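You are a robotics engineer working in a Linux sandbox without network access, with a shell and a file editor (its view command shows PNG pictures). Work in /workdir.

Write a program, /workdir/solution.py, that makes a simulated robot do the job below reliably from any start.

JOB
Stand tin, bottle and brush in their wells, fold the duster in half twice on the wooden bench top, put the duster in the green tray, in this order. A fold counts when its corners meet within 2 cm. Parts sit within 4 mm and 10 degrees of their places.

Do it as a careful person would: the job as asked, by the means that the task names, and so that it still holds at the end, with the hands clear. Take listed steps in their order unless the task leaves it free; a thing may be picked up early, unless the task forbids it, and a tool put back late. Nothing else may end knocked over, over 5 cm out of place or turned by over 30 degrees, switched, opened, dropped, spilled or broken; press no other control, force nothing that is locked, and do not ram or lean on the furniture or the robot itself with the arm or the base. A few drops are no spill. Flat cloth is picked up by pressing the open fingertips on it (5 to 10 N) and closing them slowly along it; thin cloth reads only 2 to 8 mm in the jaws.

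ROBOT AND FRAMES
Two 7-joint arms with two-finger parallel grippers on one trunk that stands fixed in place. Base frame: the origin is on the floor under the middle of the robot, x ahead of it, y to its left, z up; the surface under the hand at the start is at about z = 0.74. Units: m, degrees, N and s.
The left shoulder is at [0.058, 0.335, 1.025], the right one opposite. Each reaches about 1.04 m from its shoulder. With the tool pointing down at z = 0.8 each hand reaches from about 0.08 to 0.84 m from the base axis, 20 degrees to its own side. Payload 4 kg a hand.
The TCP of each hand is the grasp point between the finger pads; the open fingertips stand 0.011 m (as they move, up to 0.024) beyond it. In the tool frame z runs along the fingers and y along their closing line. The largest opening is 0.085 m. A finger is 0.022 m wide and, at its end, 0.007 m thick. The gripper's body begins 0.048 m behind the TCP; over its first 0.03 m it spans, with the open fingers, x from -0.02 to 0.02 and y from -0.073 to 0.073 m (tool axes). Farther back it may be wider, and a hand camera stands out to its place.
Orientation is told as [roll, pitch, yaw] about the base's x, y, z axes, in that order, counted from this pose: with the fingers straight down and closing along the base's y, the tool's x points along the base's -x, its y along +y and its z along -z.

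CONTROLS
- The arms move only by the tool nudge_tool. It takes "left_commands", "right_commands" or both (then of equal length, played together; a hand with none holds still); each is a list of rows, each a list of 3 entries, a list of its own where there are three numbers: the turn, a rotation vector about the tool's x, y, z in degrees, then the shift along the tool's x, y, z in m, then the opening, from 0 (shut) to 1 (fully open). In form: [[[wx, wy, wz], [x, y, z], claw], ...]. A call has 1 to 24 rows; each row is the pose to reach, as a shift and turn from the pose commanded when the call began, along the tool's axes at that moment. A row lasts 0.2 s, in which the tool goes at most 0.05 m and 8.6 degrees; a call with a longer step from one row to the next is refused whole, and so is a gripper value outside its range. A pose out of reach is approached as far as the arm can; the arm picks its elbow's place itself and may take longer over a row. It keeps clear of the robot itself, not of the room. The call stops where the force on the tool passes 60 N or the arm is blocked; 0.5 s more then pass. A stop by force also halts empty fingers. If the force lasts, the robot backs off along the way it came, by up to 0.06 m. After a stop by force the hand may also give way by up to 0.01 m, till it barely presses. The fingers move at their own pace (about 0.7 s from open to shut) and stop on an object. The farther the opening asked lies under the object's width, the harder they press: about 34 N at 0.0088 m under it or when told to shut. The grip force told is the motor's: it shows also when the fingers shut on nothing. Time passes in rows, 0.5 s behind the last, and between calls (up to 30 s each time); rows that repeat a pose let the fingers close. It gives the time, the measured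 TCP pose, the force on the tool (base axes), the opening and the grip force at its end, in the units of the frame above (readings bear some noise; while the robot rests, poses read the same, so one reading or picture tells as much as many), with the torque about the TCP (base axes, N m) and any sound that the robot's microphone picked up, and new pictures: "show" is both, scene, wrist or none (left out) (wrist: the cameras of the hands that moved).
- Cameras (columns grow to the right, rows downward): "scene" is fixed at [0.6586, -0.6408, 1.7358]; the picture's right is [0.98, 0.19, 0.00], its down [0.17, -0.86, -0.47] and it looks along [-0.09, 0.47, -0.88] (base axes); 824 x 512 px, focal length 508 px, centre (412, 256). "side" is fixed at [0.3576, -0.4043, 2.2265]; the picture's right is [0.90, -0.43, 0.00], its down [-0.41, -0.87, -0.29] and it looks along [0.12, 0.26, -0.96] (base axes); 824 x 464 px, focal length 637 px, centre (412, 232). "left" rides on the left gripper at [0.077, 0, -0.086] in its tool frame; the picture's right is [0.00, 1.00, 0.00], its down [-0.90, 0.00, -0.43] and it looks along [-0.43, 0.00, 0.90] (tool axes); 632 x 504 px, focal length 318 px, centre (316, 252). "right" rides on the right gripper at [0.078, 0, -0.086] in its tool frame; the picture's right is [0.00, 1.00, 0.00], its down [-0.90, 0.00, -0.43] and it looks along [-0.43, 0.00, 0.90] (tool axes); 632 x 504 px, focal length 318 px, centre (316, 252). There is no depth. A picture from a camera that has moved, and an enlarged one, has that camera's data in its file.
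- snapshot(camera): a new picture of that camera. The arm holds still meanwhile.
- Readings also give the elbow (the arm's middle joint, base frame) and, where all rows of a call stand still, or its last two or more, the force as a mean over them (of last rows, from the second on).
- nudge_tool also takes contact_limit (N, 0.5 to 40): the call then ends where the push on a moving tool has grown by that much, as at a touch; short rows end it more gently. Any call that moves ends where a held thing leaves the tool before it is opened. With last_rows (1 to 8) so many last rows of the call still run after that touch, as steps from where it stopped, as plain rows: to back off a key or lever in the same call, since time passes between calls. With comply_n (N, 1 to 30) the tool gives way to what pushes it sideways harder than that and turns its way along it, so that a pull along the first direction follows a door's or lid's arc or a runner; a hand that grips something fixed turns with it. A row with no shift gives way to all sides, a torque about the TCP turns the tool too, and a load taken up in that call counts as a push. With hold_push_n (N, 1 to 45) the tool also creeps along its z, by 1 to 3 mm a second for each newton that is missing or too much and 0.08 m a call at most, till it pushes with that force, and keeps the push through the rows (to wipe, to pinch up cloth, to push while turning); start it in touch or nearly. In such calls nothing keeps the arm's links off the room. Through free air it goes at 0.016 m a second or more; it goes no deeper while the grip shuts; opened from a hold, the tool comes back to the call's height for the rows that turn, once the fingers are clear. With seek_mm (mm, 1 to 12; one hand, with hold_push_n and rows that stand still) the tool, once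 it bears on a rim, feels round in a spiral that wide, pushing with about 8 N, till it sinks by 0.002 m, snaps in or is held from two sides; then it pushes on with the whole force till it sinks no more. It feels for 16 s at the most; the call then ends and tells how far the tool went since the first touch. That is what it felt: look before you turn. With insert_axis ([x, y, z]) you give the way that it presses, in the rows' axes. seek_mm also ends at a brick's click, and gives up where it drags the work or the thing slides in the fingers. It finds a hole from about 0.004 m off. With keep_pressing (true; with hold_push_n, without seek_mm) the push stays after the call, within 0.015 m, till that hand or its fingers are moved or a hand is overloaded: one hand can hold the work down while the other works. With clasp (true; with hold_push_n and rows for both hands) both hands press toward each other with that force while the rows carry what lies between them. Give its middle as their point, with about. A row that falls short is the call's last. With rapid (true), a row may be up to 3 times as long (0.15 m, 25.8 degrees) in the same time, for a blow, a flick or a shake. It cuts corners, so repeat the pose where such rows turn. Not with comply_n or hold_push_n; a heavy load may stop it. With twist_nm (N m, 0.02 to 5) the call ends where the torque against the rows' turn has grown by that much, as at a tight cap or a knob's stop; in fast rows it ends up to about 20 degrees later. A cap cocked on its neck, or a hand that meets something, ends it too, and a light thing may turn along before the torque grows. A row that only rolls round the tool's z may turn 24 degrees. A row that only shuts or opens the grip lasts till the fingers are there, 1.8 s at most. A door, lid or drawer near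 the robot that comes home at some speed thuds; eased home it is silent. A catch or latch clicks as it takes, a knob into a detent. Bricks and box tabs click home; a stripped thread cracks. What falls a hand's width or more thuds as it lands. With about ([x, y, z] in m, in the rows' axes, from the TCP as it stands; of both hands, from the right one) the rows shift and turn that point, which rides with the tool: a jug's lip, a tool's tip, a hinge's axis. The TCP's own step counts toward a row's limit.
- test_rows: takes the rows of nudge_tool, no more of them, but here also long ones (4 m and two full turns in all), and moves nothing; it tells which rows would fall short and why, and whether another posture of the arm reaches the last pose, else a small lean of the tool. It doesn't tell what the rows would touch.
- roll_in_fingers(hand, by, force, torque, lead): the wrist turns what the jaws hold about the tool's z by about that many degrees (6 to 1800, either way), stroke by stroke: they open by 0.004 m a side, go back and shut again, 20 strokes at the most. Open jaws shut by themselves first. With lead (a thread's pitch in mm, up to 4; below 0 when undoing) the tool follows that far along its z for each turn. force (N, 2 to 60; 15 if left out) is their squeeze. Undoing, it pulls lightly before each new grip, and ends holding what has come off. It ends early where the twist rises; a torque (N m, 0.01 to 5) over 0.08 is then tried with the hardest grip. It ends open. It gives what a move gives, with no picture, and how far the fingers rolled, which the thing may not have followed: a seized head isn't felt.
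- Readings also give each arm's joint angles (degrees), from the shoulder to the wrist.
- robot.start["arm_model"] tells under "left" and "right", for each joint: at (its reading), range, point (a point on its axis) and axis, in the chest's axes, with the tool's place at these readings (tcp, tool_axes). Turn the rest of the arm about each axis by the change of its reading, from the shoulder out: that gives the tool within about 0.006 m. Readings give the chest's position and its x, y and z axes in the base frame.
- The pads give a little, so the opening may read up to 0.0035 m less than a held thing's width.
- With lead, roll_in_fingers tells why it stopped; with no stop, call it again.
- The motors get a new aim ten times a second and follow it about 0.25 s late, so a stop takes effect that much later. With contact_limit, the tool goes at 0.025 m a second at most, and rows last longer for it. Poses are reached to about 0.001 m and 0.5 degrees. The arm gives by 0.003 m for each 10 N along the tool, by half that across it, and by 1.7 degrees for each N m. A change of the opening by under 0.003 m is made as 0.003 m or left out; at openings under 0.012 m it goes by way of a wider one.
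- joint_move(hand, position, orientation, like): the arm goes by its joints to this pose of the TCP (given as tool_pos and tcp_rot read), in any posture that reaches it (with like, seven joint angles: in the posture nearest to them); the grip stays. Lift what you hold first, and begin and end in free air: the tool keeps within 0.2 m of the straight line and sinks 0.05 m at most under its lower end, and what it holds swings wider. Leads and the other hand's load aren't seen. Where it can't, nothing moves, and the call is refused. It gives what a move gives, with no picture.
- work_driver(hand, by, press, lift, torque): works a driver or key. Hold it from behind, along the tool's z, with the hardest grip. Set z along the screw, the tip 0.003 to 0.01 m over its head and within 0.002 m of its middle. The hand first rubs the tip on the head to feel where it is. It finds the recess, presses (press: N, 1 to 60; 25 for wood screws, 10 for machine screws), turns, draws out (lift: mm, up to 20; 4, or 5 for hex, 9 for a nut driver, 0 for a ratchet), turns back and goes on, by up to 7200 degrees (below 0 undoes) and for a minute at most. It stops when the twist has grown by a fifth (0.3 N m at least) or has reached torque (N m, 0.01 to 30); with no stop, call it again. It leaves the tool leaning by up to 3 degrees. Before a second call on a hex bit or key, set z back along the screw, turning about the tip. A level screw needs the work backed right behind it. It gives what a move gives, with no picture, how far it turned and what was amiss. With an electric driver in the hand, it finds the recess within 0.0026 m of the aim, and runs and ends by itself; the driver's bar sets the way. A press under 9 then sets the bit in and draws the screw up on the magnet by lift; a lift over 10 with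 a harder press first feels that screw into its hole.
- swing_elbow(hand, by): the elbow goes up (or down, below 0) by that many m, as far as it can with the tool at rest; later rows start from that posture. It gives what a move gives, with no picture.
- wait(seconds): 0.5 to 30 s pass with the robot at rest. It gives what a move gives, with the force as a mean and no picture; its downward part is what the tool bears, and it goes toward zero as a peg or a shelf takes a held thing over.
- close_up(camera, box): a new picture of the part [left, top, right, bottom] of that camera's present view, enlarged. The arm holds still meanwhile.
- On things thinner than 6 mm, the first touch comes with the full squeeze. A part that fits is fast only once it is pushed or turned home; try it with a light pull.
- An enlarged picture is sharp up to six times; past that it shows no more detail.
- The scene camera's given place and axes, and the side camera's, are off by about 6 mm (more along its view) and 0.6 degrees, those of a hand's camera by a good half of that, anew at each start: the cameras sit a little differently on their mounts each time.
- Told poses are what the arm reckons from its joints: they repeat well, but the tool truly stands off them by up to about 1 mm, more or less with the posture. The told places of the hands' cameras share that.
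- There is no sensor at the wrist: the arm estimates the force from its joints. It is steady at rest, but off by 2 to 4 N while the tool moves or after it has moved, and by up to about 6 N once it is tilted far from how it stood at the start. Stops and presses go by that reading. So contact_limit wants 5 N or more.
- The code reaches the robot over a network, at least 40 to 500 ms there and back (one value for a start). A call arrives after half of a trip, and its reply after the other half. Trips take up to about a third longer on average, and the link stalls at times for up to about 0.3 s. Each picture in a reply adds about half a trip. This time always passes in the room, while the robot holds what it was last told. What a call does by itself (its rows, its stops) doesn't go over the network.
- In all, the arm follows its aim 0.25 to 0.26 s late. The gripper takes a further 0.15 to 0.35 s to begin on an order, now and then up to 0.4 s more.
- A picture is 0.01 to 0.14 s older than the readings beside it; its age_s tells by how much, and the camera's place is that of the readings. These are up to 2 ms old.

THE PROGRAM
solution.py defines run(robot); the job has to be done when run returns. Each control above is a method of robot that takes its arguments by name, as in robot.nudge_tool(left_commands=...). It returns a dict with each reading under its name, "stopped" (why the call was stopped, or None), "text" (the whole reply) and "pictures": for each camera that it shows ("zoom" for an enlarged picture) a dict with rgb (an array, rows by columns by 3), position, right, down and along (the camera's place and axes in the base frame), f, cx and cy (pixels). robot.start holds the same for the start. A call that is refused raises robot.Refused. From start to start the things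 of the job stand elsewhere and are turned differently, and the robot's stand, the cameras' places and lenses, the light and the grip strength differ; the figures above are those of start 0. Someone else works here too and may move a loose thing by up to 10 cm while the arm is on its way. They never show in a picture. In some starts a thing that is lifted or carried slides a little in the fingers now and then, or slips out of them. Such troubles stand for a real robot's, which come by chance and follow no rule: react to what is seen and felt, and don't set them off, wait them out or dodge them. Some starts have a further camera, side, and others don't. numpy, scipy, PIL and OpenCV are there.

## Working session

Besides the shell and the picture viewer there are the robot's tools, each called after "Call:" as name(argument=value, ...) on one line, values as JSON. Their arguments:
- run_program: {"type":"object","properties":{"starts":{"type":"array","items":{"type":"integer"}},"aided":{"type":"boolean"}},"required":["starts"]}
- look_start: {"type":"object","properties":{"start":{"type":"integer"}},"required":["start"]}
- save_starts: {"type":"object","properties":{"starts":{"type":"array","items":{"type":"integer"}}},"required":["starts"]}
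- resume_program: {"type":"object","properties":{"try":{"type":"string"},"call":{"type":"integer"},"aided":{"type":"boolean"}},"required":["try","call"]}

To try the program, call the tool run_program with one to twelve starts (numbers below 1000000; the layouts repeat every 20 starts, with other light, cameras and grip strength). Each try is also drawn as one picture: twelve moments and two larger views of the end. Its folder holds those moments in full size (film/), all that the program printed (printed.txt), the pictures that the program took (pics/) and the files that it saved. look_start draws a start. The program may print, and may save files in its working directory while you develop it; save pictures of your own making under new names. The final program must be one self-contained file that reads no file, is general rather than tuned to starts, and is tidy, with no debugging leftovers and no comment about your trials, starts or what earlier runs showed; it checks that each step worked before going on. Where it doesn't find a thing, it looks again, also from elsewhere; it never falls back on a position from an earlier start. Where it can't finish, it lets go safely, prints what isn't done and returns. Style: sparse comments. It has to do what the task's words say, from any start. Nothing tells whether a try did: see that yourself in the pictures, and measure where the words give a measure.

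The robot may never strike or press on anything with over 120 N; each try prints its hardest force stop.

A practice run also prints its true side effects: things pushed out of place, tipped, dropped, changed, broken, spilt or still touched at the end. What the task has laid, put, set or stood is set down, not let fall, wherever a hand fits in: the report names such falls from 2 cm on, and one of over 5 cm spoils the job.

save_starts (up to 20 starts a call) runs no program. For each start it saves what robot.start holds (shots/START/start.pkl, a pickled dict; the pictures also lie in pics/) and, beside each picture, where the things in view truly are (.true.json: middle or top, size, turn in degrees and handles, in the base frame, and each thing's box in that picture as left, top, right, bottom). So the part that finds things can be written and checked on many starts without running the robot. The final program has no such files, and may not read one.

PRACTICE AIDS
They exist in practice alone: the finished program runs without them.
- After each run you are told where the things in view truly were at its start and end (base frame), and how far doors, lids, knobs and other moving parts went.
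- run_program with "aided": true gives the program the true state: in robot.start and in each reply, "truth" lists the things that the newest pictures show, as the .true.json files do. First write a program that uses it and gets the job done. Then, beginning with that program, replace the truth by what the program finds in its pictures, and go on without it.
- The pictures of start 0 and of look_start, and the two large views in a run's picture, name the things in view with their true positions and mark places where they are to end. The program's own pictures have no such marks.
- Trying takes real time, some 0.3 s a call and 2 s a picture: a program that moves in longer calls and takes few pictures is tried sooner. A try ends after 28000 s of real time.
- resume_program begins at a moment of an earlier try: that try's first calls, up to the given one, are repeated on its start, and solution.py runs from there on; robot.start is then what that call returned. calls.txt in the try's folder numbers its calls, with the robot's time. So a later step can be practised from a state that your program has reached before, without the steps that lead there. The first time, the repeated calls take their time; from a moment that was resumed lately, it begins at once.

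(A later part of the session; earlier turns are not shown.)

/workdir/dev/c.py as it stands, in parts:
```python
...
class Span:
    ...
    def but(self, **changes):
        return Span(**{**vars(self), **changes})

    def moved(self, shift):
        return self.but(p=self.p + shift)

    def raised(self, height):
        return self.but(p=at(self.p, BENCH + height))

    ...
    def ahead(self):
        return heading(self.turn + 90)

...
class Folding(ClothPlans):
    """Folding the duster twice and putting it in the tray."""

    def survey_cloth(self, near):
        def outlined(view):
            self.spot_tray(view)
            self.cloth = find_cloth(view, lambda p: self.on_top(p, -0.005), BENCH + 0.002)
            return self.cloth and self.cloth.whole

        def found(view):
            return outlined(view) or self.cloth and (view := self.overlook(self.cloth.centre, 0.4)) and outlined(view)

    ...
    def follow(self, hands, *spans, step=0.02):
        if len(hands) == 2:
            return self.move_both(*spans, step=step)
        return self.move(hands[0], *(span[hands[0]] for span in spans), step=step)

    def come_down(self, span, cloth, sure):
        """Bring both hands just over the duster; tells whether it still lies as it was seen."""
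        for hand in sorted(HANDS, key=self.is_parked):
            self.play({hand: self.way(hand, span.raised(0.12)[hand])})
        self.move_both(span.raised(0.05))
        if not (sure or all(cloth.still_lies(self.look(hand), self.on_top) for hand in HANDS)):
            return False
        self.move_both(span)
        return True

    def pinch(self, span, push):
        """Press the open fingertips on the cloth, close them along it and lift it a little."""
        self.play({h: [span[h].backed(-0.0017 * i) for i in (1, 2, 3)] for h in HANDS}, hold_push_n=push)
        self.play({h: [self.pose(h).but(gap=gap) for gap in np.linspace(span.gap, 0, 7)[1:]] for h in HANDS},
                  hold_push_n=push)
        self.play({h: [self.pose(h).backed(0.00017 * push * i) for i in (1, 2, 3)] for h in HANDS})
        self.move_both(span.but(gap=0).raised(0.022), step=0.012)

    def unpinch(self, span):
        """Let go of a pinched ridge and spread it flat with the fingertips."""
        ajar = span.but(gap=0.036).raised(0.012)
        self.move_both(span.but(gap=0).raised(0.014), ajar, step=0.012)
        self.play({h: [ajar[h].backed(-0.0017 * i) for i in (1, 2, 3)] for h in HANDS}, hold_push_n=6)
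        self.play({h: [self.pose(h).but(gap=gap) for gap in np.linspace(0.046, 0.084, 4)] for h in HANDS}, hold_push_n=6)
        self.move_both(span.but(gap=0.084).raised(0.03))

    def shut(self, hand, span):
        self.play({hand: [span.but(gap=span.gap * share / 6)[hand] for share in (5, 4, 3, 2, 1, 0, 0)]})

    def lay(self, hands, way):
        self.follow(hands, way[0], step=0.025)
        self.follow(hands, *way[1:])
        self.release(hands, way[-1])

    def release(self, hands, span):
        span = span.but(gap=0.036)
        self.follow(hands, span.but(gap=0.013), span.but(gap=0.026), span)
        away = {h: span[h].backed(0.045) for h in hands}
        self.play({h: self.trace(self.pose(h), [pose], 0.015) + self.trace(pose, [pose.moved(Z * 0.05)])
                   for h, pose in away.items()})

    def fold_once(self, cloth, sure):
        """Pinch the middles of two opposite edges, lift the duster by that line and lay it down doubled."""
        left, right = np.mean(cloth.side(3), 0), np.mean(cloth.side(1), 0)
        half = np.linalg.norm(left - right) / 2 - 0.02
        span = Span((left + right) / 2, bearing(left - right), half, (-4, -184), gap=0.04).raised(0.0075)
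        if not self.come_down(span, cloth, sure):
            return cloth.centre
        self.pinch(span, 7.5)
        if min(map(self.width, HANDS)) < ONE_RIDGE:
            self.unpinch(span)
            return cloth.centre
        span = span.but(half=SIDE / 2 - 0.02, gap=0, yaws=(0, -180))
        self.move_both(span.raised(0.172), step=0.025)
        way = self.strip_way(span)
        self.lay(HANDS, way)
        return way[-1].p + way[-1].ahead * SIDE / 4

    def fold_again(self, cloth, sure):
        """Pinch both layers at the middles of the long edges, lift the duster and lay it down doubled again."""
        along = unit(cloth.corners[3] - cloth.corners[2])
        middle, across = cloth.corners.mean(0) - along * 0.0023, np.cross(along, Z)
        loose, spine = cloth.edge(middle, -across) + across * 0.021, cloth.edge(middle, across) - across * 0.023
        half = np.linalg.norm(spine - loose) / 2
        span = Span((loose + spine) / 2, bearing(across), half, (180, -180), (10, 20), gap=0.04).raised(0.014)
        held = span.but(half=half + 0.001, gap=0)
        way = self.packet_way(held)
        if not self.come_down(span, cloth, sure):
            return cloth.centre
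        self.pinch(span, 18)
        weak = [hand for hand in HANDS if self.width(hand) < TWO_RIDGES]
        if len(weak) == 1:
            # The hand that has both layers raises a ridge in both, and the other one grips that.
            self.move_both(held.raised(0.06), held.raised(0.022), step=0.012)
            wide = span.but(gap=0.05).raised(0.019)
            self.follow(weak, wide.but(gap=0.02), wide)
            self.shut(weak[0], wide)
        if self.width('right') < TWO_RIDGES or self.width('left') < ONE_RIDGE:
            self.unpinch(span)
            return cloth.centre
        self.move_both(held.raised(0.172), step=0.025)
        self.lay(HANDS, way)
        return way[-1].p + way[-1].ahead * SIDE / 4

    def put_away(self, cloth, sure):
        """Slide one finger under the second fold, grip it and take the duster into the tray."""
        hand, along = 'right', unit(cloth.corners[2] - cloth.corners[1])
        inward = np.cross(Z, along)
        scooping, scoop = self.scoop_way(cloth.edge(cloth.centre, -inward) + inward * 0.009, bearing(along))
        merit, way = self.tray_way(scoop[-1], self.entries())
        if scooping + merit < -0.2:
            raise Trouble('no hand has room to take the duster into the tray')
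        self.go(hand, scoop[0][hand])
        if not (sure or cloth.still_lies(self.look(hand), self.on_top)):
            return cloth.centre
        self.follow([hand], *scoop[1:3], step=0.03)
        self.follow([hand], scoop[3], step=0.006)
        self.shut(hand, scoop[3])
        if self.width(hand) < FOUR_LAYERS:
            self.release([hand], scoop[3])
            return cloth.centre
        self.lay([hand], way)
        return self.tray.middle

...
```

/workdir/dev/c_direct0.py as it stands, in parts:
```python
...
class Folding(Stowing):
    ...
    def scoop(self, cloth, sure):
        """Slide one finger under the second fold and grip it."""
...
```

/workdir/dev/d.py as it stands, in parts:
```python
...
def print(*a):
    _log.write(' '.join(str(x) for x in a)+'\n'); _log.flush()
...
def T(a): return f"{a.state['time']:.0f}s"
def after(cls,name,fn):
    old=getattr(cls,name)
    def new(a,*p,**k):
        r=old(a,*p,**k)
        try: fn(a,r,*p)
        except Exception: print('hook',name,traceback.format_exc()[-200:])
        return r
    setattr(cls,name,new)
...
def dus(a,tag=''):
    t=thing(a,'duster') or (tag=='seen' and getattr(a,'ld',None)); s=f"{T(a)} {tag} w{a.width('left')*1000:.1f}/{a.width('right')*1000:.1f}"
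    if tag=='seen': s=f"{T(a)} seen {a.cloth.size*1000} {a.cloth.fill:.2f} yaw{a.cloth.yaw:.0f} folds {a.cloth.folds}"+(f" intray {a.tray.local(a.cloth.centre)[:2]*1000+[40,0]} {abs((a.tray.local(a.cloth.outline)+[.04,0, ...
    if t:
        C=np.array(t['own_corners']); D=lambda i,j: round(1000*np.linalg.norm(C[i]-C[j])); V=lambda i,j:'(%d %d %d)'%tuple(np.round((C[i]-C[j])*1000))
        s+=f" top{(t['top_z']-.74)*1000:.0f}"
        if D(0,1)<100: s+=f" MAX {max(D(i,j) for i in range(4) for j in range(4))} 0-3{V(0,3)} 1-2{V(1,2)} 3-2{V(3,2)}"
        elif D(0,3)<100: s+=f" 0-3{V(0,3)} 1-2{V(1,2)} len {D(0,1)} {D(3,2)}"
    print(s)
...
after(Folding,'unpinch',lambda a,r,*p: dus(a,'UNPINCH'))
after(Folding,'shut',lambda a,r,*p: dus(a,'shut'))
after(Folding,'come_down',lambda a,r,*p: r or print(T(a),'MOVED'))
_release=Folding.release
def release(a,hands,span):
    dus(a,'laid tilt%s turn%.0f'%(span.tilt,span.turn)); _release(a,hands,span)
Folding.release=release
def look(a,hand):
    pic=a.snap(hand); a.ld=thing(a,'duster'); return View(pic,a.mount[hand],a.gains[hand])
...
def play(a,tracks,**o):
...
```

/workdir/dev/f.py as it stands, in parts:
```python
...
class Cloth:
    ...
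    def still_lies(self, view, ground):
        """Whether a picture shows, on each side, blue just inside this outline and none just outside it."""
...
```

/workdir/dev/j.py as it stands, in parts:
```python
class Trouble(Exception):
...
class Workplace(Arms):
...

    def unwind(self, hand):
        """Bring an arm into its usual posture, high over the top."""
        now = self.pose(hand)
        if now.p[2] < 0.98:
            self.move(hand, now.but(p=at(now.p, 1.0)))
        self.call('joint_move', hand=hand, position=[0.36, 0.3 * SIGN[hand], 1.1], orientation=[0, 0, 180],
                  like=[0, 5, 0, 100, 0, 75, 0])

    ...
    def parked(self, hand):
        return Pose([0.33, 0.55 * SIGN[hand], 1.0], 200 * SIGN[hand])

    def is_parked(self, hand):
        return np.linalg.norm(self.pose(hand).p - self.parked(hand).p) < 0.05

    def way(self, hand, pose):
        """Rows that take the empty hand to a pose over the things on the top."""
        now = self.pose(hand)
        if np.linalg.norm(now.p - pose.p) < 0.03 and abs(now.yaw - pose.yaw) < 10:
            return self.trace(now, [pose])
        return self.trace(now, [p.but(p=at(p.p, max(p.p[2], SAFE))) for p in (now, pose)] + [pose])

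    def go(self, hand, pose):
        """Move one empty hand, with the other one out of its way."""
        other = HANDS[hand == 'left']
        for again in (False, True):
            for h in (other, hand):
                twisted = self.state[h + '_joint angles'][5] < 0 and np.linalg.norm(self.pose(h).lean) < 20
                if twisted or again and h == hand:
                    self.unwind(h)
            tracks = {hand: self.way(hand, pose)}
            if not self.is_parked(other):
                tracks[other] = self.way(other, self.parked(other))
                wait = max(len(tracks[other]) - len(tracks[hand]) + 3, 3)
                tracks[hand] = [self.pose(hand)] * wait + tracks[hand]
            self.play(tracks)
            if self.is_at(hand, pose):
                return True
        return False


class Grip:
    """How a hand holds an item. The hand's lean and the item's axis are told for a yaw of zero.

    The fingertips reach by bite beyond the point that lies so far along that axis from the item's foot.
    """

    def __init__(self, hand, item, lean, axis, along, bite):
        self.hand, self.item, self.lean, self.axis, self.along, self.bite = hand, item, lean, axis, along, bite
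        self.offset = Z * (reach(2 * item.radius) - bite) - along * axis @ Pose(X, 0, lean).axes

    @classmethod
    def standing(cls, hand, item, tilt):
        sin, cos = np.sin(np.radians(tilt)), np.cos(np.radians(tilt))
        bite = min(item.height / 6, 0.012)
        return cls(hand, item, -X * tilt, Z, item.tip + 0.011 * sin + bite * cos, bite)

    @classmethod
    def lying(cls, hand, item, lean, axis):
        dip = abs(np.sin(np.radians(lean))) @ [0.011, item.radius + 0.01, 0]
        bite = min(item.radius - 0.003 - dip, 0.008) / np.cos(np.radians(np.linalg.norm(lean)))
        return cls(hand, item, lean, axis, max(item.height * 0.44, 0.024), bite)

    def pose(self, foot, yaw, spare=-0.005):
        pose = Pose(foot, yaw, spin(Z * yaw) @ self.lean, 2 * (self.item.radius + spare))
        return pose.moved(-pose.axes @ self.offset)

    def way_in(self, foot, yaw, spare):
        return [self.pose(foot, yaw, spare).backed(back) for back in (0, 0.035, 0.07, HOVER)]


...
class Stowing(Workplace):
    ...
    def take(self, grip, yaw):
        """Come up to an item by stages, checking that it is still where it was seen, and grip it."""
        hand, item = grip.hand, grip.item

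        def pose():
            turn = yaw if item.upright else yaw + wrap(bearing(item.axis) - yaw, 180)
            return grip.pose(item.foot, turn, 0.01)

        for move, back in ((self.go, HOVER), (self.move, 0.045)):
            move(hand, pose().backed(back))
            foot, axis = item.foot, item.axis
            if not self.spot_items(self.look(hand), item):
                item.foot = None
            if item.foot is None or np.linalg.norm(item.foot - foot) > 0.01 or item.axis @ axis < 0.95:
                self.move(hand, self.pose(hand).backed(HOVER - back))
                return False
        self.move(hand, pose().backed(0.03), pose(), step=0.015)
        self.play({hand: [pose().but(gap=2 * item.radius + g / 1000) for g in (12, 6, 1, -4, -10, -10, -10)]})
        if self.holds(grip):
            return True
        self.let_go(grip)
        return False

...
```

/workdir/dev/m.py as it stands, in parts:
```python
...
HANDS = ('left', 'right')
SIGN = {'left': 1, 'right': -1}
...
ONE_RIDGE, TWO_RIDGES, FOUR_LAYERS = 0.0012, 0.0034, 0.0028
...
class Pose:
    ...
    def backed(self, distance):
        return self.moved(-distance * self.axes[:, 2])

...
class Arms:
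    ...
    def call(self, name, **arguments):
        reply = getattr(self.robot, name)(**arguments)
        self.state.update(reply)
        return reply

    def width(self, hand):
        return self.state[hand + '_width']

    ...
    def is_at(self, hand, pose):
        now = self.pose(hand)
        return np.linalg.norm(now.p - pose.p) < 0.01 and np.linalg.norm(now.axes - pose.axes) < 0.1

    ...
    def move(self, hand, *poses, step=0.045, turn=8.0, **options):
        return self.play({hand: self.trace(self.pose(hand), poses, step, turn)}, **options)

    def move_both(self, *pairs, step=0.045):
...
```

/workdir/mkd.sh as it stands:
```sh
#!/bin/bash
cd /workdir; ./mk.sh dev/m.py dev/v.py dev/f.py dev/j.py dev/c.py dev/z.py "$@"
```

```bash
cd /workdir && python3 - <<'E'
p='dev/j.py'; s=open(p).read()
old=s[s.index("    def go(self, hand, pose):"):s.index("class Grip:")]
new='''    def go(self, hand, pose, alone=True):
        """Move one empty hand; if alone, the other one gets out of its way."""
        other = HANDS[hand == 'left']
        for again in (False, True):
            if alone and self.is_twisted(other):
                self.unwind(other)
            if again or self.is_twisted(hand):
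                self.unwind(hand)
            tracks = {hand: self.way(hand, pose)}
            if alone and not self.is_parked(other):
                tracks[other] = self.way(other, self.parked(other))
                wait = max(len(tracks[other]) - len(tracks[hand]) + 3, 3)
                tracks[hand] = [self.pose(hand)] * wait + tracks[hand]
            self.play(tracks)
            if self.is_at(hand, pose) and not self.is_twisted(hand):
                break
        return self.is_at(hand, pose)


'''
s=s.replace(old,new)
s=s.replace('''    def unwind(self, hand):
''','''    def is_twisted(self, hand):
        joints = self.state[hand + '_joint angles']
        return joints[1] < -12 or joints[5] < 0 and np.linalg.norm(self.pose(hand).lean) < 21

    def spread_elbow(self, hand):
        """Swing the elbow a little outward, so that the wrist stays bent when the hand leans ahead."""
        for _ in range(5):
            out = SIGN[hand] * self.state[hand + '_joint angles'][2]
            if abs(out - 48) < 12:
                return
            self.call('swing_elbow', hand=hand, by=0.0018 * (out - 48) if out > 5 else -0.15)

    def unwind(self, hand):
''')
s=s.replace('''            if item.foot is None or np.linalg.norm(item.foot - foot) > 0.01 or item.axis @ axis < 0.95:
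''','''            if item.foot is None or not self.is_at(hand, aim) or np.linalg.norm(item.foot - foot) > 0.01 \\
                    or item.axis @ axis < 0.95:
''')
s=s.replace('''            move(hand, pose().backed(back))
            foot, axis = item.foot, item.axis
''','''            aim, foot, axis = pose().backed(back), item.foot, item.axis
            move(hand, aim)
''')
open(p,'w').write(s)

p='dev/c.py'; s=open(p).read()
old=s[s.index("    def come_down("):s.index("    def pinch(")]
new='''    def come_over(self, span):
        return all(self.go(hand, span.raised(0.12)[hand], alone=False) for hand in sorted(HANDS, key=self.is_parked))

    def come_down(self, span, cloth, sure):
        """Bring both hands just over the duster; tells whether it still lies as it was seen."""
        self.move_both(span.raised(0.05))
        if not (sure or all(cloth.still_lies(self.look(hand), self.on_top) for hand in HANDS)):
            return False
        return not self.move_both(span)

'''
s=s.replace(old,new)
old=s[s.index("    def shut(self"):s.index("    def release(")]
new='''    def lay(self, hands, way):
        """Take the duster along a way and let go at its end; a hand that loses it leaves the rest to the other."""
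        stopped = self.follow(hands, way[0], step=0.025) or self.follow(hands, *way[1:])
        if stopped and 'left the tool' in stopped:
            here = self.pose(hands[0]).p
            nearest = np.argmin([np.linalg.norm(span[hands[0]].p - here) for span in way[:-1]])
            stopped = self.follow(hands, *way[nearest + 1:])
        if stopped:
            raise Trouble('the duster could not be laid down')
        self.release(hands, way[-1])

'''
s=s.replace(old,new)
s=s.replace('''        if not self.come_down(span, cloth, sure):
            return cloth.centre
        self.pinch(span, 7.5)''','''        if not (self.come_over(span) and self.come_down(span, cloth, sure)):
            return cloth.centre
        self.pinch(span, 7.5)''')
old=s[s.index("        if not self.come_down(span, cloth, sure):\n            return cloth.centre\n        self.pinch(span, 18)"):s.index("        self.move_both(held.raised(0.172), step=0.025)")]
new='''        if not self.come_over(span):
            return cloth.centre
        self.spread_elbow('right')
        if not self.come_down(span, cloth, sure):
            return cloth.centre
        self.pinch(span, 18)
        if self.width('right') < (TWO_RIDGES if self.misses < 2 else FOUR_LAYERS) or self.width('left') < ONE_RIDGE:
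            self.misses += 1
            self.unpinch(span)
            return cloth.centre
'''
s=s.replace(old,new)
s=s.replace('''        self.shut(hand, scoop[3])
''','''        self.play({hand: [scoop[3].but(gap=gap)[hand] for gap in np.linspace(0.033, -0.007, 7).clip(0)]})
''')
s=s.replace('''        self.go(hand, scoop[0][hand])
        if not (sure or cloth.still_lies(self.look(hand), self.on_top)):''','''        if not (self.go(hand, scoop[0][hand]) and (sure or cloth.still_lies(self.look(hand), self.on_top))):''')
s=s.replace('''    """Folding the duster twice and putting it in the tray."""
''','''    """Folding the duster twice and putting it in the tray."""
    misses = 0
''')
open(p,'w').write(s)
p='dev/d.py'; s=open(p).read()
s=s.replace("after(Folding,'shut',lambda a,r,*p: dus(a,'shut'))\n","")
s=s.replace("_release=Folding.release","J=lambda a:' '.join('%d'%round(v) for v in a.state['right_joint angles'])\nafter(Workplace,'spread_elbow',lambda a,r,h: print(T(a),'spread',J(a)))\n_release=Folding.release")
s=s.replace("dus(a,'laid tilt%s turn%.0f'%(span.tilt,span.turn))","dus(a,'laid (%.0f %.0f %.0f)'%(span.p[0]*1000,span.p[1]*1000,span.turn)+(' J '+J(a) if span.tilt[1]==35 else ''))")
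s=s.replace('''s=f"{T(a)} seen {a.cloth.size*1000}''','''s=f"{T(a)} seen {a.cloth.size*1000}''')
open(p,'w').write(s)
E
sed -n '/def take/,/def holds/p' dev/j.py; ./mkd.sh dev/d.py && sed -i 's/    def unwind(a,h): print(.unwind.)/    def unwind(a,h): print("unwind")\n    def spread_elbow(a,h): pass/' t22.py && python3 t22.py 2>&1 | tail -8 | cut -c1-300
```

```text
    def take(self, grip, yaw):
        """Come up to an item by stages, checking that it is still where it was seen, and grip it."""
        hand, item = grip.hand, grip.item

        def pose():
            turn = yaw if item.upright else yaw + wrap(bearing(item.axis) - yaw, 180)
            return grip.pose(item.foot, turn, 0.01)

        for move, back in ((self.go, HOVER), (self.move, 0.045)):
            aim, foot, axis = pose().backed(back), item.foot, item.axis
            move(hand, aim)
            if not self.spot_items(self.look(hand), item):
                item.foot = None
            if item.foot is None or not self.is_at(hand, aim) or np.linalg.norm(item.foot - foot) > 0.01 \
                    or item.axis @ axis < 0.95:
                self.move(hand, self.pose(hand).backed(HOVER - back))
                return False
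        self.move(hand, pose().backed(0.03), pose(), step=0.015)
        self.play({hand: [pose().but(gap=2 * item.radius + g / 1000) for g in (12, 6, 1, -4, -10, -10, -10)]})
        if self.holds(grip):
            return True
        self.let_go(grip)
        return False

    def holds(self, grip):
0 [0, 0, 0, 0] 323.0 2 True | 1 [0, 0, 0, 0] 308.0 2 True | 2 [0, 0, 0, 0] 306.0 2 True | 3 [0, 0, 0, 0] 318.0 2 True | 4 [0, 0, 0, 0] 327.0 2 True | 5 [0, 0, 0, 0] 323.0 2 True | 6 [0, 0, 0, 0] 321.0 2 True | 7 [0, 0, 0, 0] 312.0 2 True | 8 [0, 0, 0, 0] 322.0 2 True | 9 [0, 0, 0, 0] 325.0 2 True | 
[True, True, False, False, False, False, False]
[True, True, False, False, False, False, False]
[True, True, False, False, False, False, False]
```

```bash
cd /workdir && python3 - <<'E'
p='dev/c.py'; s=open(p).read()
s=s.replace('''        if stopped:
            raise Trouble('the duster could not be laid down')
        self.release(hands, way[-1])
''','''        short = self.pose(hands[0]).p - way[-1][hands[0]].p
        if short[2] > 0.04:
            raise Trouble('the duster could not be laid down')
        self.release(hands, way[-1].moved(short) if stopped else way[-1])
''')
open(p,'w').write(s)
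p='dev/j.py'; s=open(p).read()
s=s.replace('''            if item.foot is None or not self.is_at(hand, aim) or np.linalg.norm(item.foot - foot) > 0.01 \\
                    or item.axis @ axis < 0.95:
''','''            stayed = item.foot is not None and np.linalg.norm(item.foot - foot) < 0.01 and item.axis @ axis > 0.95
            if not (stayed and self.is_at(hand, aim)):
''')
open(p,'w').write(s)
E
./mkd.sh dev/d.py && python3 t22.py 2>&1 | tail -8 | cut -c1-100
```

```text
0 [0, 0, 0, 0] 323.0 2 True | 1 [0, 0, 0, 0] 308.0 2 True | 2 [0, 0, 0, 0] 306.0 2 True | 3 [0, 0, 0
[True, True, False, False, False, False, False]
[True, True, False, False, False, False, False]
[True, True, False, False, False, False, False]
```

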